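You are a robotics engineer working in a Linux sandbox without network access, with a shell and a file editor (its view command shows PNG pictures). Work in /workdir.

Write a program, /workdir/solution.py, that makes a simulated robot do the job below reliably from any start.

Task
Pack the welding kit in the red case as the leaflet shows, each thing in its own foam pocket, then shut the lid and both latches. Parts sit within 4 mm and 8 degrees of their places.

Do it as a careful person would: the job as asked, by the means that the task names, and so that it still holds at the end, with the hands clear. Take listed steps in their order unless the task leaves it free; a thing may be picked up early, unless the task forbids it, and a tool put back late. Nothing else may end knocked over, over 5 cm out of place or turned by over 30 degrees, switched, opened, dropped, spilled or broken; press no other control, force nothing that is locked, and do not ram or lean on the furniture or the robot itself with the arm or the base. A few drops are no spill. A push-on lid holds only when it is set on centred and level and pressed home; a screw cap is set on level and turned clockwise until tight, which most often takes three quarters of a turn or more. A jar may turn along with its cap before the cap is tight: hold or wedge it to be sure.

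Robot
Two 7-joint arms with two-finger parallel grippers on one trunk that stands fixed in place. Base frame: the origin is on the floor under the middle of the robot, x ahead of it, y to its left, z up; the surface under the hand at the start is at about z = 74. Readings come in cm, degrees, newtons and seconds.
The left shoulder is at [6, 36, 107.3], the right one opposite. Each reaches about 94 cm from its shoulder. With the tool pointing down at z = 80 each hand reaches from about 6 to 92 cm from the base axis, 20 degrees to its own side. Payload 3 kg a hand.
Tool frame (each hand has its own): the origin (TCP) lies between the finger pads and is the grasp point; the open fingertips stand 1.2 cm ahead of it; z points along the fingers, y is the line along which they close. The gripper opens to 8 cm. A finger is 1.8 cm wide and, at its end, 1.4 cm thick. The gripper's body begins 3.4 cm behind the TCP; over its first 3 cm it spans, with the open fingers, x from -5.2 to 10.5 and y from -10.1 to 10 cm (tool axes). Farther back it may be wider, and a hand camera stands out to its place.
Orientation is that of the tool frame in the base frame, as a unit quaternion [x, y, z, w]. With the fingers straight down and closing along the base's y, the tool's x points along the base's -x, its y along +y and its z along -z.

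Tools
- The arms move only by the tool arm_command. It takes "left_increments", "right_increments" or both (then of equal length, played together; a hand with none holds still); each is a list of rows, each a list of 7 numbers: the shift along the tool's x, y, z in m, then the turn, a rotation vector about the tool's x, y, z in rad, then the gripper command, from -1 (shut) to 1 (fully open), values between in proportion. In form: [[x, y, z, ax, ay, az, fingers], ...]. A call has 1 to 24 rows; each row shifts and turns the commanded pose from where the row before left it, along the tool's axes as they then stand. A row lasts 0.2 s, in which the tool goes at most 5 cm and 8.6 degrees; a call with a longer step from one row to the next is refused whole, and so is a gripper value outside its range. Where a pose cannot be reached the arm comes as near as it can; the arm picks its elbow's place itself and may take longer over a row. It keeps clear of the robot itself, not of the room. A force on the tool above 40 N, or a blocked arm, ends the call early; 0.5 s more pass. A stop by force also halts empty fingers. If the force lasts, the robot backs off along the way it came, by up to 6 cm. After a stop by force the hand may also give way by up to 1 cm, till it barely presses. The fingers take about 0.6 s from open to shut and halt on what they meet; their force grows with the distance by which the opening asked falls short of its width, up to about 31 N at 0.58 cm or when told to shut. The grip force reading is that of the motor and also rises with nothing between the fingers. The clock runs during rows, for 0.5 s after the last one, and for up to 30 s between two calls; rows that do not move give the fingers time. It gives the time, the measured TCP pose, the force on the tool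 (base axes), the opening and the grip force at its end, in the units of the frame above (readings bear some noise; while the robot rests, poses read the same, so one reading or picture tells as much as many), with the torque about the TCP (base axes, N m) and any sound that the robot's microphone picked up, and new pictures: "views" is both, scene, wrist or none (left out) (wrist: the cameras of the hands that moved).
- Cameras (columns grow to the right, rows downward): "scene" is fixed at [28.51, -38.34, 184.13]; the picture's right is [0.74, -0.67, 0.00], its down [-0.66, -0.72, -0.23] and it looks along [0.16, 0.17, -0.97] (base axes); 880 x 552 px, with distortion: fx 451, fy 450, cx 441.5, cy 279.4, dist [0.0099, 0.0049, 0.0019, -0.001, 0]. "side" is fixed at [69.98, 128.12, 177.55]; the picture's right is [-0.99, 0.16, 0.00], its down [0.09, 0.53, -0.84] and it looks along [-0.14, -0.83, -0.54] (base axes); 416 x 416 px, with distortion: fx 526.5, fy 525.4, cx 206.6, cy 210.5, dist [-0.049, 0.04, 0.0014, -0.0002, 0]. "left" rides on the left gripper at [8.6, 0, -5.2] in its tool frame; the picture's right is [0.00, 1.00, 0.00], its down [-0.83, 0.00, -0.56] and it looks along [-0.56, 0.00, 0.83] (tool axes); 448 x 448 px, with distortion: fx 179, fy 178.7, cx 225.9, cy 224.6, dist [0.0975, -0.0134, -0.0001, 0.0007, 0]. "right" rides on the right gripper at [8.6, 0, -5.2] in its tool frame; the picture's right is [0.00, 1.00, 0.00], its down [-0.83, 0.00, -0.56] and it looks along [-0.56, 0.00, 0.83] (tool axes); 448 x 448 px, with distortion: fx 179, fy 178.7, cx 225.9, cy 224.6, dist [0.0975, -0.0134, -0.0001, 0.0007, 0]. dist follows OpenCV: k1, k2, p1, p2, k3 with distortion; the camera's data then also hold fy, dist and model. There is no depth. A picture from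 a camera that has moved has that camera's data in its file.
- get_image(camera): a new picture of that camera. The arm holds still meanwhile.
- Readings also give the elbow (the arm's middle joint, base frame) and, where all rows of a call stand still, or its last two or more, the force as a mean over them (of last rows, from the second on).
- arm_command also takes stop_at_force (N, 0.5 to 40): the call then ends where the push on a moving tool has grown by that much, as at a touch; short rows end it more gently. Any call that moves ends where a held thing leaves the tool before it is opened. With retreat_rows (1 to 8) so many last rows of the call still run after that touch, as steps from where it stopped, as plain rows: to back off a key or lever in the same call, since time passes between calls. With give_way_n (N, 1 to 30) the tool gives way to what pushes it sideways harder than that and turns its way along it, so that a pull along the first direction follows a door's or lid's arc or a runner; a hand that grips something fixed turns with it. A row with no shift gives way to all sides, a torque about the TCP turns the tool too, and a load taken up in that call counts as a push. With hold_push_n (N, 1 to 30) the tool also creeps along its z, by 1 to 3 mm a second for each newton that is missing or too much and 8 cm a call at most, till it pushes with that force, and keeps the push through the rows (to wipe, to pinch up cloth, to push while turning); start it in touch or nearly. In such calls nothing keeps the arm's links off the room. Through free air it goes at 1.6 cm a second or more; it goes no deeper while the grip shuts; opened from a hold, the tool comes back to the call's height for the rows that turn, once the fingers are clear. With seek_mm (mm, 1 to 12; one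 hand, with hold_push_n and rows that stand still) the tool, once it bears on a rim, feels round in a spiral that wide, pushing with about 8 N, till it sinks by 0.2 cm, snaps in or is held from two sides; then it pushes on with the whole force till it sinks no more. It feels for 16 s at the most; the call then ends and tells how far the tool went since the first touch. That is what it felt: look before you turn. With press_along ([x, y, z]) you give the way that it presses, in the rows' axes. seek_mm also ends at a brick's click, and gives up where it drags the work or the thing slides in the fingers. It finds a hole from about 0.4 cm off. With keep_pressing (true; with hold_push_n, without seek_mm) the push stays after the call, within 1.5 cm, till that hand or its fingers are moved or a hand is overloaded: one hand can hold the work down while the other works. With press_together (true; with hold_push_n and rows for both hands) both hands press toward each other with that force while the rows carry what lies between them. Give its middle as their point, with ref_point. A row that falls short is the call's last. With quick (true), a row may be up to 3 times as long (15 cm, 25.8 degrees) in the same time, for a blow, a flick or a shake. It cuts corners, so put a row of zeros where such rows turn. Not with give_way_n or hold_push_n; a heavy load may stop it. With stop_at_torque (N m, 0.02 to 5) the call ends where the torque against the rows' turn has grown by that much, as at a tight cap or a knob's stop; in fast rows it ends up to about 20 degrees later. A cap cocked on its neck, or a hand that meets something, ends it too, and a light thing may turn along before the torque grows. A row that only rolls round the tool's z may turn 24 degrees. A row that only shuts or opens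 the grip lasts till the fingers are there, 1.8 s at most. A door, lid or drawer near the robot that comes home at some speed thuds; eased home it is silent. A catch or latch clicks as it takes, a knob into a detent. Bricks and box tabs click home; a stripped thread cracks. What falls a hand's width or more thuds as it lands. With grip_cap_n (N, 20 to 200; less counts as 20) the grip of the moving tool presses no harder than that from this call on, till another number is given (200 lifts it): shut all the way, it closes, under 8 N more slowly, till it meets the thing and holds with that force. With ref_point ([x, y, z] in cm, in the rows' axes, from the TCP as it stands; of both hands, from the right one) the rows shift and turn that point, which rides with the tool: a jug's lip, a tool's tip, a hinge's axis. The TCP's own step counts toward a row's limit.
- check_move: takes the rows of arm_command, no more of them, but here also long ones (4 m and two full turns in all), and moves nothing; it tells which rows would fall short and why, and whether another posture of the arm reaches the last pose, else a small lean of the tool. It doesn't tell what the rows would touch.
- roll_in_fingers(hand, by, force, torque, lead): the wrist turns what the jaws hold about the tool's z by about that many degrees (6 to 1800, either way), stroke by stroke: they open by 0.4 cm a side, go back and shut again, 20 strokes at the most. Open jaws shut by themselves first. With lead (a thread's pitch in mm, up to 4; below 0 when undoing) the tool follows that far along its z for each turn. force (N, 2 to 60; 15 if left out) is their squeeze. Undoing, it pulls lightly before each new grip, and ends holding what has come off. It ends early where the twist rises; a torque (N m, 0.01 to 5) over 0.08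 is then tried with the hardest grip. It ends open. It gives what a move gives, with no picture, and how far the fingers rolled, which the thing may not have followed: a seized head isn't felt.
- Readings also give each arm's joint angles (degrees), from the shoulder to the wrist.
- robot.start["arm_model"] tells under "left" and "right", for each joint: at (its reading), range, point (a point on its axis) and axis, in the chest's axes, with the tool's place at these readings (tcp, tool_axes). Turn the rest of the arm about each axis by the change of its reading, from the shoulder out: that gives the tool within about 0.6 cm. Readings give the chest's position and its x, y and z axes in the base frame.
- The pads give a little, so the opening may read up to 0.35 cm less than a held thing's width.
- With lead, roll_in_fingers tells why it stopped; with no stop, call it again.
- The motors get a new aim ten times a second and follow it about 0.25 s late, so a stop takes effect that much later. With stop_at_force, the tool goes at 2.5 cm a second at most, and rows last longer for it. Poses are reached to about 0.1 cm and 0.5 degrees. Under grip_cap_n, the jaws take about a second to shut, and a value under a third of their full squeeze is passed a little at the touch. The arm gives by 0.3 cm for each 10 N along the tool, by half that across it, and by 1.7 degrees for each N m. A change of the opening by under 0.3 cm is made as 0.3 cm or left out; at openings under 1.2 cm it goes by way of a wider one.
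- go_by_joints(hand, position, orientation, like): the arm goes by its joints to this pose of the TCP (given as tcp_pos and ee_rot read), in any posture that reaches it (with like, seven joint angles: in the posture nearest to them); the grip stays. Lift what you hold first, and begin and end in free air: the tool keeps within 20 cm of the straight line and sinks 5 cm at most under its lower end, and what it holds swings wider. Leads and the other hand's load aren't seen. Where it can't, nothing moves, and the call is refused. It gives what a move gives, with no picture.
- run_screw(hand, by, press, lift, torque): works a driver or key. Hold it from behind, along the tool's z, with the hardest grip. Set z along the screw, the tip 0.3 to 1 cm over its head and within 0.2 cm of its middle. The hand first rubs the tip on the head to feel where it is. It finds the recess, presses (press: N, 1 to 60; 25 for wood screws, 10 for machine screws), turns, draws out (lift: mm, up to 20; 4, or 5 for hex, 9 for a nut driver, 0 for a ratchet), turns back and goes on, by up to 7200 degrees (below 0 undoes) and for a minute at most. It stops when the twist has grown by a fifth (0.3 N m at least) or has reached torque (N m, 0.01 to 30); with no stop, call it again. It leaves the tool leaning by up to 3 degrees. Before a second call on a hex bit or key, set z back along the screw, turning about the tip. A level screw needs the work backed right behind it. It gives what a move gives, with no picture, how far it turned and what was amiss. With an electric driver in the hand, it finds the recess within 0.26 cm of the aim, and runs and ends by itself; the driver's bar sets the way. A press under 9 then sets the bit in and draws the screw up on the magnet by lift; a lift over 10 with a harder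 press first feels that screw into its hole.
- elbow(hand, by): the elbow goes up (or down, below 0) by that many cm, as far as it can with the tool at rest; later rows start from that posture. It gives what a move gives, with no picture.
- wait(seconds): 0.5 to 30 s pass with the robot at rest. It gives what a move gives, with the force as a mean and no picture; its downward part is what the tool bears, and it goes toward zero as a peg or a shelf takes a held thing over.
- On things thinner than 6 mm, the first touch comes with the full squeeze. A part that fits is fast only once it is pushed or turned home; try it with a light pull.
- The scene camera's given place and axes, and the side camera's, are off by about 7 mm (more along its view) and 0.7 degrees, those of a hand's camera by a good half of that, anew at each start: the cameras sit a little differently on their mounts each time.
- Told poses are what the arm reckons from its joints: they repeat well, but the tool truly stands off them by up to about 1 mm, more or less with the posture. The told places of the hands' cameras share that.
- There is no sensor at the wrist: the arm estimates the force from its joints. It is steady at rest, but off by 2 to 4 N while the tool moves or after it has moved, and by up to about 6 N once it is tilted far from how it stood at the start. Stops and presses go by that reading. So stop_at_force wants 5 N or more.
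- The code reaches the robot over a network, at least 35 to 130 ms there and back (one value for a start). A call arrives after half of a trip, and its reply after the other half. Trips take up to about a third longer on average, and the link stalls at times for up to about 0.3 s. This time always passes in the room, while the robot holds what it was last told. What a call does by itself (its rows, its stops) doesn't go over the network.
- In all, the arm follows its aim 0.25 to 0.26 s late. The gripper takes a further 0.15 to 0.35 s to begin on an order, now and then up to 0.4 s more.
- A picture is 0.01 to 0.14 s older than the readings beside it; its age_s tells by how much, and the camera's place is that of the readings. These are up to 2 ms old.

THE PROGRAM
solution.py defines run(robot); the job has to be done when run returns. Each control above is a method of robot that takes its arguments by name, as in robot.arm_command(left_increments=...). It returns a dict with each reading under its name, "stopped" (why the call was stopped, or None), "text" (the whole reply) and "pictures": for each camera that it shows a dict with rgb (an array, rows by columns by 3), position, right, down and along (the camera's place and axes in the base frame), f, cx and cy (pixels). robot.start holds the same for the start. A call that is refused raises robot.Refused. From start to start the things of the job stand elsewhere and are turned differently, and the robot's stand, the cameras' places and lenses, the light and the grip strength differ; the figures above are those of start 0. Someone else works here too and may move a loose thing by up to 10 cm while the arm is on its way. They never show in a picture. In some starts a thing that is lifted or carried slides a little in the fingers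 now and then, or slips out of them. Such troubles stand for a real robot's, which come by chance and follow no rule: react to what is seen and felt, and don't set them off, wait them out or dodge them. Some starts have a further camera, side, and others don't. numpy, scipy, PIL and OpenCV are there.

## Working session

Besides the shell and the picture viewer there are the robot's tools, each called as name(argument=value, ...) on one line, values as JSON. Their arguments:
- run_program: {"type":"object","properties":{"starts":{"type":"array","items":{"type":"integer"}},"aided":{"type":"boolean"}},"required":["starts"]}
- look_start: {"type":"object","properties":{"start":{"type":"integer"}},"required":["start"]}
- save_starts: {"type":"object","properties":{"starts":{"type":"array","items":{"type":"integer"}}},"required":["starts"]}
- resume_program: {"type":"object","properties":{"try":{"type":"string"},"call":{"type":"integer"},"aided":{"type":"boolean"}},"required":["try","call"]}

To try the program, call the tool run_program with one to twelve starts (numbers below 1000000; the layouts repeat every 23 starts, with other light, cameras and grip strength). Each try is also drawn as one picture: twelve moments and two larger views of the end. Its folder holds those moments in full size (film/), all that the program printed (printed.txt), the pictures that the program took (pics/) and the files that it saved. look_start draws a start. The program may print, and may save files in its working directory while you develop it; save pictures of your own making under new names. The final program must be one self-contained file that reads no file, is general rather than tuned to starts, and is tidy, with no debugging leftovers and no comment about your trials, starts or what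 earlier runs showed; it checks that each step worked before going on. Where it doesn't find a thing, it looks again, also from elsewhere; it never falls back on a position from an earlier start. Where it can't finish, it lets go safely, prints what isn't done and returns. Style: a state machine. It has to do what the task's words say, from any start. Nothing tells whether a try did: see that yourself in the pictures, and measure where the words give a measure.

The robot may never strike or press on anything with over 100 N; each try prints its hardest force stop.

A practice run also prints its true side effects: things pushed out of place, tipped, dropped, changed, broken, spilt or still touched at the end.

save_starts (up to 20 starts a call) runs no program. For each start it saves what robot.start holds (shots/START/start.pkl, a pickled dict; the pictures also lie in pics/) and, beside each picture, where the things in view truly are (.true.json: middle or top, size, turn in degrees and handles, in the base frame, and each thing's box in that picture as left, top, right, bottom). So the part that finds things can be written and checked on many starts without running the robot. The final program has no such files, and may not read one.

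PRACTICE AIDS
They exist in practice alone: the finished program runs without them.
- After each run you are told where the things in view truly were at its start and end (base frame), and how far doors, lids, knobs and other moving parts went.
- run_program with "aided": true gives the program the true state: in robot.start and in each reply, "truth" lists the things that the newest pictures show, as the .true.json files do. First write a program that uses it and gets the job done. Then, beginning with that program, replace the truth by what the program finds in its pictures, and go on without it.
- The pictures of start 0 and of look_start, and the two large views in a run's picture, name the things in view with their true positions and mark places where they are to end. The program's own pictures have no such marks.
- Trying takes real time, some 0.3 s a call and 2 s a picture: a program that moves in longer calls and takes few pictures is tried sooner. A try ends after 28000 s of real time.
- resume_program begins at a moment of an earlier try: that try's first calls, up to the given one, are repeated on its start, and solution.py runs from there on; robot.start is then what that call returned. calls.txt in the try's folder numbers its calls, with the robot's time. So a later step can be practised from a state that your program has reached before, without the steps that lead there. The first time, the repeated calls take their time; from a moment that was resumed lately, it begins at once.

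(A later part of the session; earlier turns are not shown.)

run_program(starts=[230,231,232,234,237,240,243,244,245,246,249,250], aided=true)

```text
start 230: the program ran to its end; ended at 1452 s after 723 calls; force stops 0; side effects: none; picture: runs/043_start230/film.png
truly, at the start (base frame, cm): finished welder with tied flex middle [44.7, -55.5, 76.9], turned 179.0 degrees; small cup die middle [54.6, 12.8, 75.5], turned -18.0 degrees; small nose die middle [27.8, 17.7, 75.7], turned 135.0 degrees; medium cup die middle [68.0, 7.4, 75.6], turned 143.0 degrees; medium nose die middle [30.3, 6.5, 75.8], turned 162.0 degrees; large cup die middle [65.6, 23.5, 75.7], turned -96.0 degrees; large nose die middle [37.2, 8.1, 75.9], turned -159.0 degrees; die bolt middle [28.9, -8.3, 75.6], turned -85.0 degrees; die bolt middle [32.8, 21.6, 75.6], turned -173.0 degrees; die bolt middle [49.8, 12.8, 75.6], turned 63.0 degrees; white trial coupler middle [46.3, 22.7, 75.7], turned -27.0 degrees; white trial coupler middle [49.1, 6.4, 75.7], turned -142.0 degrees; blue stand foot middle [58.5, 5.4, 75.1], turned -30.0 degrees; blue stand foot middle [62.9, -3.8, 75.1], turned -110.0 degrees; yellow tape measure middle [31.0, -43.3, 75.3], turned -111.0 degrees; pipe marker middle [51.0, -45.2, 74.7], turned 112.0 degrees
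truly, at the end (base frame, cm): finished welder with tied flex middle [51.6, -15.4, 77.5], turned -89.0 degrees; small cup die middle [42.6, -3.2, 76.1], turned -76.0 degrees; small nose die middle [37.2, -3.3, 76.3], turned 136.0 degrees; medium cup die middle [42.7, -8.5, 76.2], turned -155.0 degrees; medium nose die middle [37.3, -8.7, 76.4], turned 163.0 degrees; large cup die middle [42.9, -14.6, 76.3], turned 175.0 degrees; large nose die middle [37.4, -14.8, 76.5], turned -158.0 degrees; die bolt middle [48.5, -31.7, 76.2], turned -84.0 degrees; die bolt middle [48.7, -36.1, 76.2], turned 98.0 degrees; die bolt middle [48.5, -34.0, 76.2], turned 4.0 degrees; white trial coupler middle [48.9, -6.7, 76.3], turned -116.0 degrees; white trial coupler middle [48.7, -2.9, 76.3], turned 175.0 degrees; blue stand foot middle [37.5, -27.5, 76.3], turned -89.0 degrees; blue stand foot middle [44.3, -27.3, 76.3], turned 91.0 degrees; yellow tape measure middle [54.0, -33.7, 76.3], turned -89.0 degrees; pipe marker middle [40.6, -20.1, 76.2], turned -88.0 degrees

start 231: the program ran to its end; ended at 1464 s after 740 calls; force stops 0; side effects: none; picture: runs/043_start231/film.png
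truly, at the start (base frame, cm): finished welder with tied flex middle [51.2, -54.1, 76.9], turned -179.0 degrees; small cup die middle [39.2, 5.1, 75.5], turned -100.0 degrees; small nose die middle [45.3, 25.3, 75.7], turned -116.0 degrees; medium cup die middle [80.5, -8.3, 75.6], turned 89.0 degrees; medium nose die middle [39.4, -11.1, 75.8], turned 161.0 degrees; large cup die middle [54.5, 22.0, 75.7], turned -88.0 degrees; large nose die middle [38.3, -22.7, 75.9], turned 95.0 degrees; die bolt middle [53.4, 4.9, 75.6], turned -126.0 degrees; die bolt middle [45.6, 14.8, 75.6], turned -59.0 degrees; die bolt middle [63.6, 13.9, 75.6], turned 100.0 degrees; white trial coupler middle [39.5, 14.8, 75.7], turned 151.0 degrees; white trial coupler middle [48.2, 8.6, 75.7], turned -121.0 degrees; blue stand foot middle [65.3, 25.1, 75.1], turned -167.0 degrees; blue stand foot middle [82.8, -27.9, 75.1], turned 106.0 degrees; yellow tape measure middle [46.0, -43.1, 75.3], turned -81.0 degrees; pipe marker middle [60.8, -42.9, 74.7], turned -101.0 degrees
truly, at the end (base frame, cm): finished welder with tied flex middle [62.0, -15.7, 77.5], turned -90.0 degrees; small cup die middle [53.3, -3.3, 76.1], turned -160.0 degrees; small nose die middle [47.8, -3.4, 76.3], turned -116.0 degrees; medium cup die middle [53.2, -8.7, 76.2], turned -31.0 degrees; medium nose die middle [47.8, -8.7, 76.4], turned 162.0 degrees; large cup die middle [53.3, -14.8, 76.3], turned -118.0 degrees; large nose die middle [47.8, -14.8, 76.5], turned 96.0 degrees; die bolt middle [58.7, -31.9, 76.2], turned -126.0 degrees; die bolt middle [58.8, -36.3, 76.2], turned -148.0 degrees; die bolt middle [58.8, -34.1, 76.2], turned 40.0 degrees; white trial coupler middle [59.4, -6.9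, 76.3], turned 61.0 degrees; white trial coupler middle [59.4, -3.2, 76.3], turned 149.0 degrees; blue stand foot middle [54.6, -27.4, 76.3], turned 90.0 degrees; yellow tape measure middle [64.1, -34.0, 76.3], turned -91.0 degrees; pipe marker middle [50.9, -20.1, 76.2], turned -90.0 degrees

start 232: the program ran to its end; ended at 1444 s after 715 calls; force stops 0; side effects: none; picture: runs/043_start232/film.png
truly, at the start (base frame, cm): finished welder with tied flex middle [55.2, -55.6, 76.9], turned 179.0 degrees; small cup die middle [38.2, -18.2, 75.5], turned 31.0 degrees; small nose die middle [75.1, 14.7, 75.7], turned -23.0 degrees; medium cup die middle [37.9, 2.4, 75.6], turned -168.0 degrees; medium nose die middle [60.5, 9.0, 75.8], turned 83.0 degrees; large cup die middle [71.5, 4.9, 75.7], turned -94.0 degrees; large nose die middle [38.1, -6.8, 75.9], turned -48.0 degrees; die bolt middle [45.5, 31.6, 75.6], turned -35.0 degrees; die bolt middle [69.8, 25.3, 75.6], turned 35.0 degrees; die bolt middle [63.5, 3.9, 75.6], turned 122.0 degrees; white trial coupler middle [62.7, 20.6, 75.7], turned -71.0 degrees; white trial coupler middle [55.1, 18.1, 75.7], turned 62.0 degrees; blue stand foot middle [46.1, 10.5, 75.1], turned -60.0 degrees; yellow tape measure middle [42.0, -44.8, 75.3], turned -60.0 degrees; pipe marker middle [61.3, -45.8, 74.7], turned -70.0 degrees; orange die key middle [78.7, -41.1, 74.8], turned 104.0 degrees
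truly, at the end (base frame, cm): finished welder with tied flex middle [62.0, -15.6, 77.5], turned -90.0 degrees; small cup die middle [53.4, -3.2, 76.1], turned -29.0 degrees; small nose die middle [47.9, -3.3, 76.3], turned -23.0 degrees; medium cup die middle [53.3, -8.5, 76.2], turned -168.0 degrees; medium nose die middle [47.9, -8.5, 76.4], turned 82.0 degrees; large cup die middle [53.3, -14.6, 76.3], turned -49.0 degrees; large nose die middle [47.9, -14.7, 76.5], turned -48.0 degrees; die bolt middle [58.6, -34.0, 76.2], turned -95.0 degrees; die bolt middle [58.7, -31.7, 76.2], turned -55.0 degrees; die bolt middle [58.7, -36.2, 76.2], turned -163.0 degrees; white trial coupler middle [59.4, -6.8, 76.3], turned -161.0 degrees; white trial coupler middle [59.5, -3.1, 76.3], turned -29.0 degrees; blue stand foot middle [54.5, -27.3, 76.3], turned -90.0 degrees; yellow tape measure middle [64.0, -34.0, 76.3], turned -90.0 degrees; pipe marker middle [50.8, -19.9, 76.2], turned -90.0 degrees

start 234: the program ran to its end; ended at 1399 s after 716 calls; force stops 0; side effects: none; picture: runs/043_start234/film.png
truly, at the start (base frame, cm): finished welder with tied flex middle [52.6, -44.3, 76.9], turned -179.0 degrees; small cup die middle [39.1, 10.1, 75.5], turned -80.0 degrees; small nose die middle [54.8, 20.7, 75.7], turned 41.0 degrees; medium cup die middle [61.7, 27.5, 75.6], turned -86.0 degrees; medium nose die middle [39.1, 2.8, 75.8], turned -159.0 degrees; large cup die middle [46.6, 23.4, 75.7], turned -104.0 degrees; large nose die middle [55.4, 31.4, 75.9], turned -78.0 degrees; die bolt middle [38.7, 31.6, 75.6], turned -13.0 degrees; die bolt middle [59.3, 13.0, 75.6], turned -121.0 degrees; die bolt middle [42.7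, 14.5, 75.6], turned 152.0 degrees; white trial coupler middle [39.3, 19.7, 75.7], turned 91.0 degrees; white trial coupler middle [47.4, 15.8, 75.7], turned -44.0 degrees; blue stand foot middle [68.1, 20.9, 75.1], turned -94.0 degrees; blue stand foot middle [79.2, 18.6, 75.1], turned -87.0 degrees; yellow tape measure middle [47.6, -33.2, 75.3], turned -88.0 degrees; pipe marker middle [86.9, -13.3, 74.7], turned 42.0 degrees
truly, at the end (base frame, cm): finished welder with tied flex middle [62.1, -5.7, 77.5], turned -90.0 degrees; small cup die middle [53.3, 6.7, 76.1], turned -19.0 degrees; small nose die middle [47.9, 6.7, 76.3], turned 41.0 degrees; medium cup die middle [53.3, 1.4, 76.2], turned -116.0 degrees; medium nose die middle [48.0, 1.4, 76.4], turned -160.0 degrees; large cup die middle [53.3, -4.7, 76.3], turned -105.0 degrees; large nose die middle [47.9, -4.7, 76.5], turned -78.0 degrees; die bolt middle [58.6, -26.3, 76.2], turned -118.0 degrees; die bolt middle [58.6, -24.1, 76.2], turned -122.0 degrees; die bolt middle [58.8, -21.9, 76.2], turned 152.0 degrees; white trial coupler middle [59.6, 3.1, 76.3], turned 1.0 degrees; white trial coupler middle [59.5, 6.9, 76.3], turned -134.0 degrees; blue stand foot middle [47.8, -17.4, 76.3], turned 90.0 degrees; blue stand foot middle [54.6, -17.3, 76.3], turned 90.0 degrees; yellow tape measure middle [64.2, -24.1, 76.3], turned -92.0 degrees; pipe marker middle [50.9, -10.0, 76.2], turned -90.0 degrees

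start 237: the program ran to its end; ended at 2051 s after 997 calls; force stops 0; side effects: none; picture: runs/043_start237/film.png
truly, at the start (base frame, cm): finished welder with tied flex middle [54.2, -43.8, 76.9], turned 169.0 degrees; small cup die middle [40.2, 13.9, 75.5], turned -103.0 degrees; small nose die middle [46.9, 32.9, 75.7], turned -173.0 degrees; medium cup die middle [54.4, 29.4, 75.6], turned 123.0 degrees; medium nose die middle [49.2, 22.9, 75.8], turned -80.0 degrees; large cup die middle [65.3, 3.3, 75.7], turned 9.0 degrees; large nose die middle [50.5, 15.8, 75.9], turned -59.0 degrees; die bolt middle [30.5, 15.7, 75.6], turned -13.0 degrees; die bolt middle [57.8, 12.6, 75.6], turned 167.0 degrees; die bolt middle [41.9, 32.4, 75.6], turned 68.0 degrees; white trial coupler middle [69.9, 22.3, 75.7], turned -95.0 degrees; white trial coupler middle [30.1, 33.2, 75.7], turned 66.0 degrees; blue stand foot middle [56.7, 40.0, 75.1], turned -77.0 degrees; blue stand foot middle [59.8, 18.3, 75.1], turned 163.0 degrees; yellow tape measure middle [33.8, -38.9, 75.3], turned -141.0 degrees; orange die key middle [66.6, -17.2, 74.8], turned 133.0 degrees
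truly, at the end (base frame, cm): finished welder with tied flex middle [52.1, -5.8, 77.5], turned -90.0 degrees; small cup die middle [43.4, 6.6, 76.1], turned -118.0 degrees; small nose die middle [37.9, 6.6, 76.3], turned -172.0 degrees; medium cup die middle [43.4, 1.2, 76.2], turned 153.0 degrees; medium nose die middle [38.0, 1.3, 76.4], turned -80.0 degrees; large cup die middle [43.3, -4.8, 76.3], turned -111.0 degrees; large nose die middle [37.9, -4.8, 76.5], turned -58.0 degrees; die bolt middle [48.8, -21.9, 76.2], turned -14.0 degrees; die bolt middle [48.7, -24.1, 76.2], turned 10.0 degrees; white trial coupler middle [49.5, 6.8, 76.3], turned -170.0 degrees; white trial coupler middle [49.6, 3.1, 76.3], turned 157.0 degrees; blue stand foot middle [44.7, -17.6, 76.3], turned -90.0 degrees; blue stand foot middle [37.9, -17.5, 76.3], turned 90.0 degrees; yellow tape measure middle [54.2, -24.1, 76.3], turned -91.0 degrees; pipe marker middle [41.0, -10.2, 76.2], turned -90.0 degrees; orange die key middle [41.1, -20.3, 76.2], turned -90.0 degrees

start 240: the program ran to its end; ended at 4578 s after 1905 calls; force stops 0; side effects: kc foot on the floor; picture: runs/043_start240/film.png
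truly, at the start (base frame, cm): finished welder with tied flex middle [53.0, -39.5, 76.9], turned -161.0 degrees; small cup die middle [61.9, 16.6, 75.5], turned 166.0 degrees; small nose die middle [38.2, 11.3, 75.7], turned 155.0 degrees; medium cup die middle [42.6, 35.6, 75.6], turned -133.0 degrees; medium nose die middle [73.8, 9.4, 75.8], turned 26.0 degrees; large cup die middle [55.5, 21.7, 75.7], turned 79.0 degrees; large nose die middle [58.1, 29.2, 75.9], turned 138.0 degrees; die bolt middle [55.8, 15.8, 75.6], turned -58.0 degrees; die bolt middle [70.1, 20.8, 75.6], turned 36.0 degrees; die bolt middle [44.7, 41.0, 75.6], turned -173.0 degrees; white trial coupler middle [40.0, 28.8, 75.7], turned 13.0 degrees; white trial coupler middle [71.7, 32.2, 75.7], turned 149.0 degrees; blue stand foot middle [82.6, 6.1, 75.1], turned -28.0 degrees; blue stand foot middle [41.4, 22.1, 75.1], turned -14.0 degrees; yellow tape measure middle [77.6, -42.6, 75.3], turned 117.0 degrees; pipe marker middle [84.7, -25.4, 74.7], turned -125.0 degrees
truly, at the end (base frame, cm): finished welder with tied flex middle [62.6, -6.1, 77.5], turned -90.0 degrees; small cup die middle [53.9, 6.4, 76.1], turned 104.0 degrees; small nose die middle [48.5, 6.4, 76.3], turned 155.0 degrees; medium cup die middle [53.9, 1.1, 76.2], turned -105.0 degrees; medium nose die middle [48.5, 1.1, 76.4], turned 118.0 degrees; large cup die middle [53.8, -5.1, 76.3], turned 79.0 degrees; large nose die middle [48.4, -5.0, 76.5], turned 138.0 degrees; die bolt middle [59.1, -24.2, 76.2], turned -179.0 degrees; die bolt middle [59.1, -22.1, 76.2], turned 66.0 degrees; die bolt middle [59.1, -26.4, 76.2], turned 98.0 degrees; white trial coupler middle [60.1, 2.7, 76.3], turned -76.0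 degrees; white trial coupler middle [60.1, 6.5, 76.3], turned 29.0 degrees; blue stand foot middle [55.1, -17.7, 76.3], turned -90.0 degrees; yellow tape measure middle [64.6, -24.3, 76.3], turned -90.0 degrees; pipe marker middle [51.4, -10.5, 76.2], turned -90.0 degrees; orange die key middle [54.6, -44.2, 74.8], turned 90.0 degrees

start 243: the program ran to its end; ended at 2019 s after 980 calls; force stops 0; side effects: none; picture: runs/043_start243/film.png
truly, at the start (base frame, cm): finished welder with tied flex middle [48.9, -65.1, 76.9], turned -177.0 degrees; small cup die middle [75.8, -10.5, 75.5], turned -20.0 degrees; small nose die middle [29.7, -26.2, 75.7], turned 5.0 degrees; medium cup die middle [32.8, -4.3, 75.6], turned -84.0 degrees; medium nose die middle [48.5, 7.7, 75.8], turned 152.0 degrees; large cup die middle [41.3, 15.8, 75.7], turned -170.0 degrees; large nose die middle [76.4, 1.0, 75.9], turned 70.0 degrees; die bolt middle [42.1, 4.8, 75.6], turned 133.0 degrees; die bolt middle [41.7, -5.5, 75.6], turned 20.0 degrees; die bolt middle [28.3, 4.8, 75.6], turned 25.0 degrees; white trial coupler middle [66.5, -6.0, 75.7], turned 158.0 degrees; white trial coupler middle [67.9, 5.3, 75.7], turned -48.0 degrees; blue stand foot middle [52.2, -1.9, 75.1], turned -131.0 degrees; blue stand foot middle [74.2, -28.1, 75.1], turned 59.0 degrees; yellow tape measure middle [42.4, -54.5, 75.3], turned -101.0 degrees; pipe marker middle [72.4, -43.7, 74.7], turned -161.0 degrees
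truly, at the end (base frame, cm): finished welder with tied flex middle [52.1, -25.6, 77.5], turned -90.0 degrees; small cup die middle [43.4, -13.2, 76.1], turned 145.0 degrees; small nose die middle [37.9, -13.2, 76.3], turned 6.0 degrees; medium cup die middle [43.4, -18.5, 76.2], turned -113.0 degrees; medium nose die middle [37.9, -18.6, 76.4], turned 152.0 degrees; large cup die middle [43.4, -24.6, 76.3], turned -140.0 degrees; large nose die middle [37.9, -24.7, 76.5], turned 161.0 degrees; die bolt middle [48.8, -41.8, 76.2], turned 134.0 degrees; die bolt middle [48.9, -44.0, 76.2], turned -40.0 degrees; die bolt middle [48.8, -46.2, 76.2], turned -50.0 degrees; white trial coupler middle [49.5, -16.9, 76.3], turned -67.0 degrees; white trial coupler middle [49.6, -13.1, 76.3], turned 13.0 degrees; blue stand foot middle [37.8, -37.4, 76.3], turned 90.0 degrees; blue stand foot middle [44.7, -37.3, 76.3], turned 90.0 degrees; yellow tape measure middle [54.2, -44.0, 76.3], turned -88.0 degrees; pipe marker middle [41.0, -29.9, 76.2], turned -90.0 degrees

start 244: the program ran to its end; ended at 2034 s after 952 calls; force stops 0; side effects: none; picture: runs/043_start244/film.png
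truly, at the start (base frame, cm): finished welder with tied flex middle [42.9, -43.0, 76.9], turned -180.0 degrees; small cup die middle [53.2, 34.4, 75.5], turned 162.0 degrees; small nose die middle [42.7, 21.2, 75.7], turned -29.0 degrees; medium cup die middle [51.3, 26.7, 75.6], turned 0.0 degrees; medium nose die middle [29.1, -2.1, 75.8], turned -15.0 degrees; large cup die middle [27.2, 35.9, 75.7], turned 61.0 degrees; large nose die middle [33.0, 15.2, 75.9], turned 96.0 degrees; die bolt middle [34.5, 36.4, 75.6], turned -80.0 degrees; die bolt middle [53.9, 21.4, 75.6], turned -146.0 degrees; die bolt middle [57.2, 13.6, 75.6], turned 53.0 degrees; white trial coupler middle [29.5, 28.6, 75.7], turned -88.0 degrees; white trial coupler middle [33.3, 23.5, 75.7], turned 46.0 degrees; blue stand foot middle [74.8, 7.8, 75.1], turned 130.0 degrees; blue stand foot middle [43.9, 13.4, 75.1], turned -173.0 degrees; yellow tape measure middle [32.3, -33.1, 75.3], turned 89.0 degrees; pipe marker middle [42.8, -31.4, 74.7], turned -84.0 degrees
truly, at the end (base frame, cm): finished welder with tied flex middle [52.0, -5.7, 77.5], turned -90.0 degrees; small cup die middle [43.2, 6.6, 76.1], turned -138.0 degrees; small nose die middle [37.9, 6.7, 76.3], turned -29.0 degrees; medium cup die middle [43.2, 1.4, 76.2], turned -30.0 degrees; medium nose die middle [37.9, 1.4, 76.4], turned -15.0 degrees; large cup die middle [43.3, -4.8, 76.3], turned 31.0 degrees; large nose die middle [37.9, -4.8, 76.5], turned 96.0 degrees; die bolt middle [48.6, -21.8, 76.2], turned -80.0 degrees; white trial coupler middle [49.5, 3.1, 76.3], turned 2.0 degrees; white trial coupler middle [49.4, 6.8, 76.3], turned -44.0 degrees; blue stand foot middle [44.5, -17.4, 76.3],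 turned -90.0 degrees; blue stand foot middle [37.7, -17.4, 76.3], turned 90.0 degrees; yellow tape measure middle [54.1, -24.1, 76.3], turned -91.0 degrees; pipe marker middle [40.8, -10.1, 76.2], turned -90.0 degrees; orange die key middle [41.0, -20.2, 76.2], turned -90.0 degrees

start 245: the program ran to its end; ended at 1596 s after 800 calls; force stops 0; side effects: none; picture: runs/043_start245/film.png
truly, at the start (base frame, cm): finished welder with tied flex middle [56.2, -37.4, 76.9], turned 175.0 degrees; small cup die middle [38.8, 29.2, 75.5], turned -155.0 degrees; small nose die middle [73.3, 35.1, 75.7], turned 24.0 degrees; medium cup die middle [64.0, 26.8, 75.6], turned -45.0 degrees; medium nose die middle [74.2, 19.9, 75.8], turned -83.0 degrees; large cup die middle [56.2, 18.3, 75.7], turned -59.0 degrees; large nose die middle [48.6, 14.2, 75.9], turned 0.0 degrees; die bolt middle [40.8, 36.2, 75.6], turned 144.0 degrees; die bolt middle [49.8, 41.3, 75.6], turned -102.0 degrees; die bolt middle [62.0, 34.6, 75.6], turned -129.0 degrees; white trial coupler middle [39.6, 20.2, 75.7], turned -10.0 degrees; white trial coupler middle [46.9, 35.1, 75.7], turned 171.0 degrees; blue stand foot middle [65.0, 19.1, 75.1], turned 37.0 degrees; blue stand foot middle [84.6, 4.9, 75.1], turned -80.0 degrees; yellow tape measure middle [38.9, 1.2, 75.3], turned 71.0 degrees; pipe marker middle [38.7, -14.0, 74.7], turned -12.0 degrees
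truly, at the end (base frame, cm): finished welder with tied flex middle [62.1, -5.7, 77.5], turned -90.0 degrees; small cup die middle [53.3, 6.7, 76.1], turned 145.0 degrees; small nose die middle [47.9, 6.6, 76.3], turned 99.0 degrees; medium cup die middle [53.3, 1.4, 76.2], turned -75.0 degrees; medium nose die middle [47.8, 1.4, 76.4], turned -38.0 degrees; large cup die middle [53.3, -4.8, 76.3], turned -29.0 degrees; large nose die middle [47.9, -4.8, 76.5], turned -1.0 degrees; die bolt middle [58.7, -26.4, 76.2], turned 54.0 degrees; die bolt middle [58.6, -24.2, 76.2], turned -162.0 degrees; die bolt middle [58.6, -22.0, 76.3], turned -128.0 degrees; white trial coupler middle [59.5, 6.8, 76.3], turned -101.0 degrees; white trial coupler middle [59.5, 3.0, 76.3], turned 96.0 degrees; blue stand foot middle [47.8, -17.4, 76.3], turned -90.0 degrees; blue stand foot middle [54.5, -17.4, 76.3], turned 90.0 degrees; yellow tape measure middle [64.1, -24.1, 76.3], turned -90.0 degrees; pipe marker middle [50.9, -10.1, 76.2], turned -90.0 degrees

start 246: the program ran to its end; ended at 1798 s after 897 calls; force stops 0; side effects: none; picture: runs/043_start246/film.png
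truly, at the start (base frame, cm): finished welder with tied flex middle [48.7, -48.2, 76.9], turned 172.0 degrees; small cup die middle [33.2, -0.5, 75.5], turned 132.0 degrees; small nose die middle [41.3, 11.6, 75.7], turned -124.0 degrees; medium cup die middle [60.0, 9.5, 75.6], turned -59.0 degrees; medium nose die middle [33.0, -8.1, 75.8], turned 80.0 degrees; large cup die middle [55.3, 21.3, 75.7], turned 109.0 degrees; large nose die middle [49.4, 10.5, 75.9], turned 47.0 degrees; die bolt middle [41.2, 31.8, 75.6], turned -146.0 degrees; die bolt middle [63.0, 18.9, 75.6], turned -94.0 degrees; die bolt middle [69.5, 26.5, 75.6], turned -25.0 degrees; white trial coupler middle [36.0, 15.7, 75.7], turned -93.0 degrees; white trial coupler middle [60.2, 28.3, 75.7], turned -79.0 degrees; blue stand foot middle [79.1, 1.7, 75.1], turned 131.0 degrees; blue stand foot middle [73.5, 17.8, 75.1], turned 97.0 degrees; yellow tape measure middle [33.5, -30.7, 75.3], turned 167.0 degrees; pipe marker middle [73.3, -29.2, 74.7], turned -57.0 degrees
truly, at the end (base frame, cm): finished welder with tied flex middle [57.0, -10.7, 77.5], turned -90.0 degrees; small cup die middle [48.3, 1.6, 76.1], turned -168.0 degrees; small nose die middle [42.8, 1.7, 76.3], turned -123.0 degrees; medium cup die middle [48.3, -3.6, 76.2], turned 15.0 degrees; large cup die middle [48.3, -9.8, 76.3], turned 104.0 degrees; large nose die middle [42.8, -9.7, 76.5], turned 47.0 degrees; die bolt middle [53.7, -27.0, 76.2], turned -146.0 degrees; die bolt middle [53.8, -31.3, 76.2], turned -169.0 degrees; die bolt middle [53.7, -29.1, 76.2], turned -146.0 degrees; white trial coupler middle [54.4, -1.9, 76.3], turned -168.0 degrees; white trial coupler middle [54.5, 1.9, 76.3],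 turned -168.0 degrees; blue stand foot middle [49.5, -22.4, 76.3], turned 90.0 degrees; blue stand foot middle [42.7, -22.5, 76.3], turned -90.0 degrees; pipe marker middle [45.9, -15.2, 76.2], turned -90.0 degrees; orange die key middle [46.1, -25.2, 76.2], turned -89.0 degrees

start 249: the program ran to its end; ended at 2003 s after 982 calls; force stops 0; side effects: none; picture: runs/043_start249/film.png
truly, at the start (base frame, cm): finished welder with tied flex middle [51.2, -49.4, 76.9], turned 176.0 degrees; small cup die middle [55.4, 29.3, 75.5], turned 89.0 degrees; small nose die middle [34.8, -11.0, 75.7], turned -53.0 degrees; medium cup die middle [37.5, 14.6, 75.6], turned -12.0 degrees; medium nose die middle [52.2, 22.3, 75.8], turned 30.0 degrees; large cup die middle [57.3, 12.7, 75.7], turned -78.0 degrees; large nose die middle [36.5, 29.3, 75.9], turned 80.0 degrees; die bolt middle [63.9, 14.3, 75.6], turned -82.0 degrees; die bolt middle [36.0, -6.5, 75.6], turned 91.0 degrees; die bolt middle [76.3, 10.8, 75.6], turned 38.0 degrees; white trial coupler middle [44.2, 17.5, 75.7], turned 32.0 degrees; white trial coupler middle [67.9, 7.3, 75.7], turned -154.0 degrees; blue stand foot middle [68.8, 25.6, 75.1], turned 175.0 degrees; blue stand foot middle [75.3, -4.9, 75.1], turned 0.0 degrees; yellow tape measure middle [35.9, -38.8, 75.3], turned -82.0 degrees; pipe marker middle [75.6, -25.8, 74.7], turned 6.0 degrees
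truly, at the end (base frame, cm): finished welder with tied flex middle [57.0, -10.7, 77.5], turned -90.0 degrees; small cup die middle [48.3, 1.8, 76.1], turned 29.0 degrees; small nose die middle [42.9, 1.8, 76.3], turned -53.0 degrees; medium cup die middle [48.3, -3.6, 76.2], turned -15.0 degrees; medium nose die middle [43.0, -3.6, 76.4], turned 31.0 degrees; large cup die middle [48.3, -9.8, 76.3], turned -75.0 degrees; large nose die middle [42.8, -9.7, 76.5], turned 62.0 degrees; die bolt middle [53.8, -31.3, 76.2], turned -142.0 degrees; die bolt middle [53.7, -29.1, 76.2], turned 154.0 degrees; die bolt middle [53.7, -26.8, 76.2], turned -150.0 degrees; white trial coupler middle [54.4, 1.9, 76.3], turned -59.0 degrees; white trial coupler middle [54.4, -1.9, 76.3], turned 40.0 degrees; blue stand foot middle [42.7, -22.4, 76.3], turned -90.0 degrees; blue stand foot middle [49.5, -22.4, 76.3], turned -90.0 degrees; yellow tape measure middle [59.1, -29.0, 76.3], turned -91.0 degrees; pipe marker middle [45.9, -15.1, 76.2], turned -90.0 degrees

start 250: the program ran to its end; ended at 3267 s after 1463 calls; force stops 0; side effects: kc cup on the floor; picture: runs/043_start250/film.png
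truly, at the start (base frame, cm): finished welder with tied flex middle [37.6, -69.6, 76.9], turned 180.0 degrees; small cup die middle [39.1, -9.3, 75.5], turned 16.0 degrees; small nose die middle [39.9, 11.0, 75.7], turned 77.0 degrees; medium cup die middle [62.6, -18.2, 75.6], turned 80.0 degrees; medium nose die middle [33.3, -4.0, 75.8], turned -79.0 degrees; large cup die middle [43.0, -0.8, 75.7], turned 146.0 degrees; large nose die middle [21.5, 4.3, 75.9], turned 72.0 degrees; die bolt middle [27.2, -11.1, 75.6], turned -123.0 degrees; die bolt middle [24.3, -36.0, 75.6], turned -66.0 degrees; die bolt middle [28.2, -1.3, 75.6], turned 139.0 degrees; white trial coupler middle [22.9, -15.1, 75.7], turned -114.0 degrees; white trial coupler middle [56.0, 0.7, 75.7], turned -25.0 degrees; blue stand foot middle [67.1, -3.5, 75.1], turned -113.0 degrees; yellow tape measure middle [23.5, -50.2, 75.3], turned 8.0 degrees; orange die key middle [56.2, -65.4, 74.8], turned 90.0 degrees; left latch of the red case middle [62.4, -23.0, 102.7], turned to 75.0 degrees (shut 0.0, open 80.0)
truly, at the end (base frame, cm): finished welder with tied flex middle [47.4, -30.9, 77.5], turned -90.0 degrees; small cup die middle [64.8, -77.6, 1.6], turned 170.0 degrees; small nose die middle [39.9, 11.0, 75.7], turned 77.0 degrees; medium cup die middle [49.7, 5.9, 75.6], turned -145.0 degrees; medium nose die middle [33.3, -4.0, 75.8], turned -79.0 degrees; large cup die middle [43.3, 0.4, 75.7], turned 147.0 degrees; large nose die middle [21.5, 4.3, 75.9], turned 72.0 degrees; die bolt middle [27.2, -11.1, 75.6], turned -123.0 degrees; die bolt middle [24.3, -36.0, 75.6], turned -66.0 degrees; die bolt middle [28.2, -1.3, 75.6], turned 139.0 degrees; white trial coupler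 middle [22.9, -15.1, 75.7], turned -114.0 degrees; white trial coupler middle [56.0, 0.7, 75.7], turned -25.0 degrees; blue stand foot middle [67.1, -3.5, 75.1], turned -113.0 degrees; blue stand foot middle [47.4, -6.3, 75.1], turned -121.0 degrees; yellow tape measure middle [23.5, -50.2, 75.3], turned 8.0 degrees; pipe marker middle [43.4, -63.9, 74.7], turned 45.0 degrees
truly, parts that move: left latch of the red case turns from 0 (shut) to 80 (open) degrees: 75 at the start, 72 to 80 on the way, 80 at the end; right latch of the red case turns from 0 (shut) to 80 (open) degrees: 75 at the start, 65.3 to 80 on the way, 80 at the end; lid of the red case turns from 0 (shut) to 105 (open) degrees: 105 at the start, 105 to 105 on the way, 105 at the end
```

```bash
cd /workdir; for s in 230 231 232 234 237 240 243 244 245 246 249 250; do echo "$s: $(grep -E '^[A-Z_]+: ' runs/043_start$s/debug.txt | cut -c1-60 | head -8| tr '\n' ';') $(tail -n 2 runs/043_start$s/debug.txt | head -1 | cut -c1-40)"; done; n=$(grep -n "slipped" runs/043_start250/debug.txt | head -1 | cut -d: -f1); sed -n "$((n-12)),$((n+22))p" runs/043_start250/debug.txt | cut -c1-220
```

```text
230: PICK: the left arm did not get through (stopped in row 15 (l; The kit is packed, the lid shut and both
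231:  The kit is packed, the lid shut and both
232:  The kit is packed, the lid shut and both
234:  The kit is packed, the lid shut and both
237: PICK: the fingers closed to 0.0 cm on the marker;PICK: the fingers closed to 0.0 cm on the marker; The kit is packed, the lid shut and both
240: INSERT: the stand foot has slipped out of the fingers;INSERT: the stand foot has slipped out of the fingers;PICK: the fingers closed to 0.0 cm on the stand foot;PICK: the fingers closed to 0.0 cm on the stand foot;PICK: the fingers closed to 0.0 cm on the stand foot;PICK: the fingers closed to 0.0 cm on the stand foot;PICK: the fingers closed to 0.0 cm on the stand foot; Not done: pack the stand foot, pack the 
243:  The kit is packed, the lid shut and both
244: PICK: the fingers closed to 0.0 cm on the key; The kit is packed, the lid shut and both
245: PICK: the fingers closed to 0.0 cm on the stand foot; The kit is packed, the lid shut and both
246: INSERT: the large cup die has slipped out of the fingers;INSERT: the stand foot has slipped out of the fingers; The kit is packed, the lid shut and both
249: INSERT: the small cup die does not go in;PICK: the key has slipped out of the fingers; The kit is packed, the lid shut and both
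250: INSERT: the small cup die does not go in;INSERT: the small cup die does not go in;INSERT: the small cup die has slipped out of the fingers;SET_DOWN: the small cup die has slipped out of the fingers;PICK: the marker has slipped out of the fingers;PICK: the fingers closed to 0.0 cm on the small cup die;PICK: the fingers closed to 0.0 cm on the small cup die;PICK: the fingers closed to 0.0 cm on the small cup die; Not done: pack the small cup die, pack t
   #59 load 0.94 n82 d[-0.  0.  0.] r[-0.  0.  0.]
      call364 arm_command [] stopped in row 14 (right hand): the force on the tool changed by as much as was asked; the commanded pose now lies on the row's line, as far along as the tool got
   set d[ 0.09  0.04 -0.12] r[0.2 0.2 0.3] F[-2.  -1.1  3.4] w3.11 q[ 43.  21.  -4. 149. -12.   6.  51.] ()
[676s cpu101 call366] CHOOSE woodenblo(-11,39,0) tapemeasu(-18,-16,8) standfoot(25,31,67) key(15,-26,-90) marker(25,-12,-19) coupler(14,35) coupler(-19,19) largecupd(1,33) mediumnos(-8,30) smallnose(-2,45) largenose(-20,
[676s cpu102 call366] INSPECT small cup die [-2. 26.] right yaw0 slant0 skew0 open4.4 lid105.0 direct 
   #60 inspect 1.00 n84 d[-0.19  0.01  0.  ] r[ 0. -0. -0.] z74.00 t0
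[682s cpu103 call369] PICK small cup die [-2.2 26. ] right yaw-0 slant0 skew0 open4.4 lid105.0 direct 
   #61 hover 0.83 n202 d[0.   0.   0.01] r[ 0. -0.  0.] z74.01 t0
   #61 last 0.73 n118 d[ 0.04  0.02 -0.  ] r[ 0. -0. -0.] z74.01 t0
   #62 load 0.68 n82 d[ 0.02 -0.    0.  ] r[ 0. -0. -0.]
[693s cpu103 call376] INSERT 
      call377 arm_command [] stopped in row 8 (right hand): the held thing left the tool; the commanded pose is now the measured one
INSERT: the small cup die has slipped out of the fingers
[695s cpu103 call377] RECOVER 
   #63 case 0.99 n724 d[-0.04 -0.07 -0.07] r[-0.  0.  0.] z76.13 t0
[706s cpu104 call384] CHOOSE 
[706s cpu104 call384] TRACE 
   #71 guess 0.42 n378 d[-0.9  -4.5   2.18] r[146.2 -85.    7.5] z79.18 t168
   #71 traced 0.43 n571 d[-0.77 -4.42  2.08] r[148.2 -78.1   3.6] z79.08 t167
   #74 guess 0.43 n391 d[ 4.91 -5.42  2.03] r[-151.    65.6   -2.8] z79.03 t164
   #74 traced 0.42 n554 d[ 5.13 -4.72  2.36] r[ -5.2 176.6  -1.6] z79.36 t177
   #77 guess 0.41 n343 d[-5.66 -4.17  1.65] r[136.9 -74.2  -4.9] z78.65 t156
   #77 traced 0.45 n553 d[-5.79 -4.17  1.66] r[137.4 -76.5  -1.9] z78.66 t157
   #80 guess 0.62 n363 d[2.86 8.56 0.11] r[   8.3 -179.7    0.1] z77.11 t180
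   #80 traced 0.68 n477 d[2.9  8.56 0.01] r[  13.1 -179.1   -1.1] z77.01 t179
[856s cpu205 call435] CHOOSE woodenblo(-11,39,0) tapemeasu(-18,-16,8) standfoot(25,31,67) key(15,-26,-90) marker(25,-12,-19) coupler(14,35) coupler(-19,19) largecupd(1,33) mediumnos(-8,30) smallnose(-2,45) largenose(-20,
[856s cpu208 call435] PICK small cup die [ 0.6 29.4] left yaw-95 slant40 skew106 open4.4 lid105.0  
   #81 load 0.17 n53 d[ 0.02 -0.08 -0.01] r[-0. -0.  0.]
[877s cpu208 call441] SET_DOWN 
   #82 load 0.76 n53 d[ 0.01  0.   -0.  ] r[-0.  0. -0.]
      call460 arm_command [] stopped in row 13 (left hand): the force on the tool changed by as much as was asked; the commanded pose now lies on the row's line, as far along as the tool got
   set d[-0.03  0.02  0.  ] r[-0.2 -0.1 -0.1] F[-0.9  0.   1.1] w3.06 q[ 87.  31.  -4. 134. -83.  48. -20.] ()
[912s cpu209 call462] CHOOSE 
[912s cpu209 call462] TRACE 
   #90 guess 0.85 n478 d[-1.63  0.17 -1.39] r[ 2.3 92.1  2.5] z75.61 t92
```

```bash
cd /workdir; grep -n -E "slipped|heard|SEARCH|TRACE" runs/043_start240/debug.txt | cut -c1-150 | head -20; n=$(grep -n "slipped" runs/043_start240/debug.txt | tail -1 | cut -d: -f1); sed -n "$((n-14)),$((n+12))p" runs/043_start240/debug.txt | cut -c1-220
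```

```text
269:INSERT: the stand foot has slipped out of the fingers
271:      call659 arm_command ['heard: thud'] None
274:[1346s cpu151 call664] TRACE 
290:INSERT: the stand foot has slipped out of the fingers
294:[1522s cpu274 call720] TRACE 
308:[1670s cpu377 call777] TRACE 
333:[1862s cpu405 call865] SEARCH 
337:[2050s cpu415 call965] TRACE 
356:[2211s cpu547 call1012] TRACE 
362:[2314s cpu655 call1039] SEARCH 
366:[2499s cpu667 call1130] TRACE 
387:[2637s cpu798 call1176] TRACE 
395:[2762s cpu922 call1209] SEARCH 
399:[2950s cpu933 call1300] TRACE 
418:[3107s cpu1063 call1352] TRACE 
424:[3196s cpu1166 call1377] SEARCH 
428:[3396s cpu1177 call1472] TRACE 
447:[3565s cpu1302 call1520] TRACE 
455:[3704s cpu1422 call1563] SEARCH 
459:[3892s cpu1432 call1659] TRACE 
   #133 traced 0.29 n351 d[6.27 0.29 1.69] r[65.2 64.7 73.1] z78.69 t84
   #136 guess 0.39 n203 d[ 6.75 -5.77  1.33] r[76.9 76.  65.6] z78.33 t100
   #136 traced 0.27 n312 d[ 6.71 -5.82  1.64] r[83.4 83.7 58.6] z78.64 t110
   #139 guess 0.38 n107 d[  6.66 -14.05   1.52] r[74.4 76.  61.2] z78.52 t99
   #139 traced 0.35 n227 d[  8.31 -14.47   2.1 ] r[ 112.3 -112.1  -27.4] z79.10 t153
[1479s cpu272 call702] CHOOSE woodenblo(-11,38,0) standfoot(-15,31,166) key(-2,-30,-90)
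[1479s cpu273 call702] INSPECT stand foot [-15.1  31.1] left yaw-14 slant0 skew0 open3.2 lid105.0 direct 
   #140 inspect 1.00 n49 d[-0.04  0.04 -0.  ] r[0.  0.  0.6] z73.97 t0
[1495s cpu273 call705] PICK stand foot [-15.1  31.1] left yaw-14 slant0 skew0 open3.2 lid105.0 direct 
   #141 hover 0.97 n113 d[ 0.02 -0.   -0.02] r[-0. -0. -0.] z73.95 t0
   #141 last 0.97 n64 d[ 0.04 -0.   -0.  ] r[0. 0. 0.] z73.95 t0
   #142 load 0.95 n52 d[ 0.02  0.01 -0.  ] r[0.  0.  0.1]
[1507s cpu273 call712] INSERT 
      call713 arm_command [] stopped in row 6 (left hand): the held thing left the tool; the commanded pose is now the measured one
INSERT: the stand foot has slipped out of the fingers
[1508s cpu273 call713] RECOVER 
   #143 case 1.00 n257 d[ 0.02  0.02 -0.  ] r[-0.  -0.   0.1] z76.15 t0
[1522s cpu274 call720] CHOOSE 
[1522s cpu274 call720] TRACE 
   #151 guess 0.90 n301 d[ 6.99  8.97 -2.04] r[ -18.1 -120.6  115.4] z74.96 t92
   #151 traced 0.90 n415 d[ 6.96  8.96 -2.03] r[ -17.9 -120.1  115.8] z74.97 t92
[1603s cpu372 call748] CHOOSE woodenblo(-11,38,0) key(-2,-30,-90) standfoot(-7,34,163)
[1603s cpu375 call748] PICK stand foot [-6.7 33.9] left yaw-17 slant34 skew0 open3.4 lid105.0  
   #152 load 1.00 n30 d[-0.02  0.01 -0.08] r[ 0.1 -0.   0.3]
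[1632s cpu375 call756] SET_DOWN 
   #153 load 0.84 n30 d[ 0.   -0.01  0.  ] r[-0.  0.  0.]
   #153 load 1.00 n30 d[ 0.06 -0.01  0.02] r[-0.   2.3  0.7]
```

```bash
cd /workdir; sed -n 255,273p runs/043_start240/debug.txt | cut -c1-200; echo ....; sed -n 333,362p runs/043_start240/debug.txt | cut -c1-170| grep -v -E "guess"; sed -n 640,664p runs/043_start240/calls.txt | tr '\n' ';'
```

```text
   down d[0.02 0.04 0.36] r[-0.   0.1  0.2] F[-0.4  1.3  0.3] w1.4 q[ 29.  28.   1. 132.  -1.  20.  31.] (False, 0.3)
[1276s cpu149 call624] CHECK 
[1276s cpu149 call624] PRESS 
      call629 arm_command [] stopped in row 6 (right hand): the force on the tool changed by as much as was asked; the commanded pose now lies on the row's line, as far along as the tool got
   proud 0.05
[1288s cpu149 call630] CHOOSE 
[1288s cpu149 call630] INSPECT stand foot [20. 34.] left yaw-15 slant0 skew0 open3.2 lid105.0 direct 
   #122 inspect 1.00 n52 d[-0.06  0.03 -0.  ] r[-0.  -0.   0.4] z74.00 t0
[1302s cpu150 call637] PICK stand foot [19.9 34. ] left yaw-15 slant0 skew0 open3.2 lid105.0 direct 
   #123 hover 0.97 n116 d[ 0.01  0.   -0.06] r[ 0.  0. -0.] z73.93 t0
   #123 last 0.96 n64 d[ 0.03  0.   -0.  ] r[ 0.  0. -0.] z73.93 t0
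   #124 load 0.96 n52 d[ 0.03  0.02 -0.  ] r[0.  0.  0.1]
[1316s cpu150 call646] INSERT 
      call658 arm_command [] stopped in row 4 (left hand): the held thing left the tool; the commanded pose is now the measured one
INSERT: the stand foot has slipped out of the fingers
[1337s cpu151 call658] RECOVER 
      call659 arm_command ['heard: thud'] None
   #125 case 0.99 n262 d[-0.   -0.02 -0.03] r[ 0.   0.  -0.3] z76.15 t0
[1346s cpu151 call664] CHOOSE 
....
[1862s cpu405 call865] SEARCH 
   #182 case 1.00 n105 d[ 0.04 -0.02 -0.05] r[-0.  -0.  -0.1] z76.16 t0
   #185 case 0.76 n742 d[-0.04 -0.08  0.02] r[0.  0.  0.1] z76.18 t0
[2050s cpu415 call965] CHOOSE woodenblo(-11,38,0) key(-2,-30,-90)
[2050s cpu415 call965] TRACE 
   #196 traced 0.37 n350 d[-1.75  6.29  3.3 ] r[-148.7    2.9  -44.2] z80.30 t139
   #196 traced 0.43 n200 d[-5.03  4.57  0.58] r[-11.5  97.  106.3] z77.58 t80
   #199 traced 0.37 n350 d[-0.67  5.9   3.71] r[ -4.5 138.9  50.6] z80.71 t129
   #199 traced 0.45 n200 d[-2.48  5.79  2.57] r[-10.4 139.3  52.7] z79.57 t129
   #199 traced 0.43 n200 d[-5.79  7.19  0.11] r[-42.4 117.2 107.9] z77.11 t97
[2124s cpu538 call988] CHOOSE woodenblo(-11,38,0) key(-2,-30,-90) standfoot(-14,34,176)
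[2179s cpu542 call998] PICK stand foot [-14.5  33.8] left yaw-158 slant0 skew35 open4.5 lid105.0  
PICK: the fingers closed to 0.0 cm on the stand foot
[2197s cpu542 call1005] RECOVER 
   #200 case 0.98 n194 d[0.13 0.07 0.01] r[-0.  -0.   0.1] z76.19 t0
[2211s cpu543 call1012] CHOOSE woodenblo(-11,38,0) key(-2,-30,-90) standfoot(-14,34,176)
[2211s cpu547 call1012] INSPECT stand foot [-14.5  33.8] left yaw-158 slant0 skew35 open4.5 lid105.0  
[2211s cpu547 call1012] CHOOSE 
[2211s cpu547 call1012] TRACE 
   #208 traced 0.27 n233 d[  6.78 -15.83   1.53] r[100.6   0.2  -0.7] z78.53 t101
   #211 traced 0.34 n234 d[  2.58 -19.63   1.56] r[69.7 69.2 69.6] z78.56 t90
[2314s cpu655 call1039] CHOOSE woodenblo(-11,38,0) key(-2,-30,-90)
[2314s cpu655 call1039] SEARCH 
640 1307.5 s go_by_joints;641 1308.6 s go_by_joints;642 1309.4 s arm_command;643 1312.3 s arm_command;644 1313.9 s arm_command;645 1314.7 s arm_command;646 1316.5 s arm_command;647 1319.0 s arm_command;648 1321.2 s arm_command;649 1323.4 s arm_command;650 1325.5 s arm_command;651 1326.4 s go_by_joints;652 1328.6 s arm_command;653 1329.5 s go_by_joints;654 1331.7 s arm_command;655 1332.7 s go_by_joints;656 1334.8 s arm_command;657 1335.8 s go_by_joints;658 1336.9 s arm_command;659 1338.7 s arm_command;660 1340.5 s arm_command;661 1341.8 s go_by_joints;662 1343.5 s go_by_joints;663 1345.6 s arm_command;664 1346.4 s arm_command;
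```

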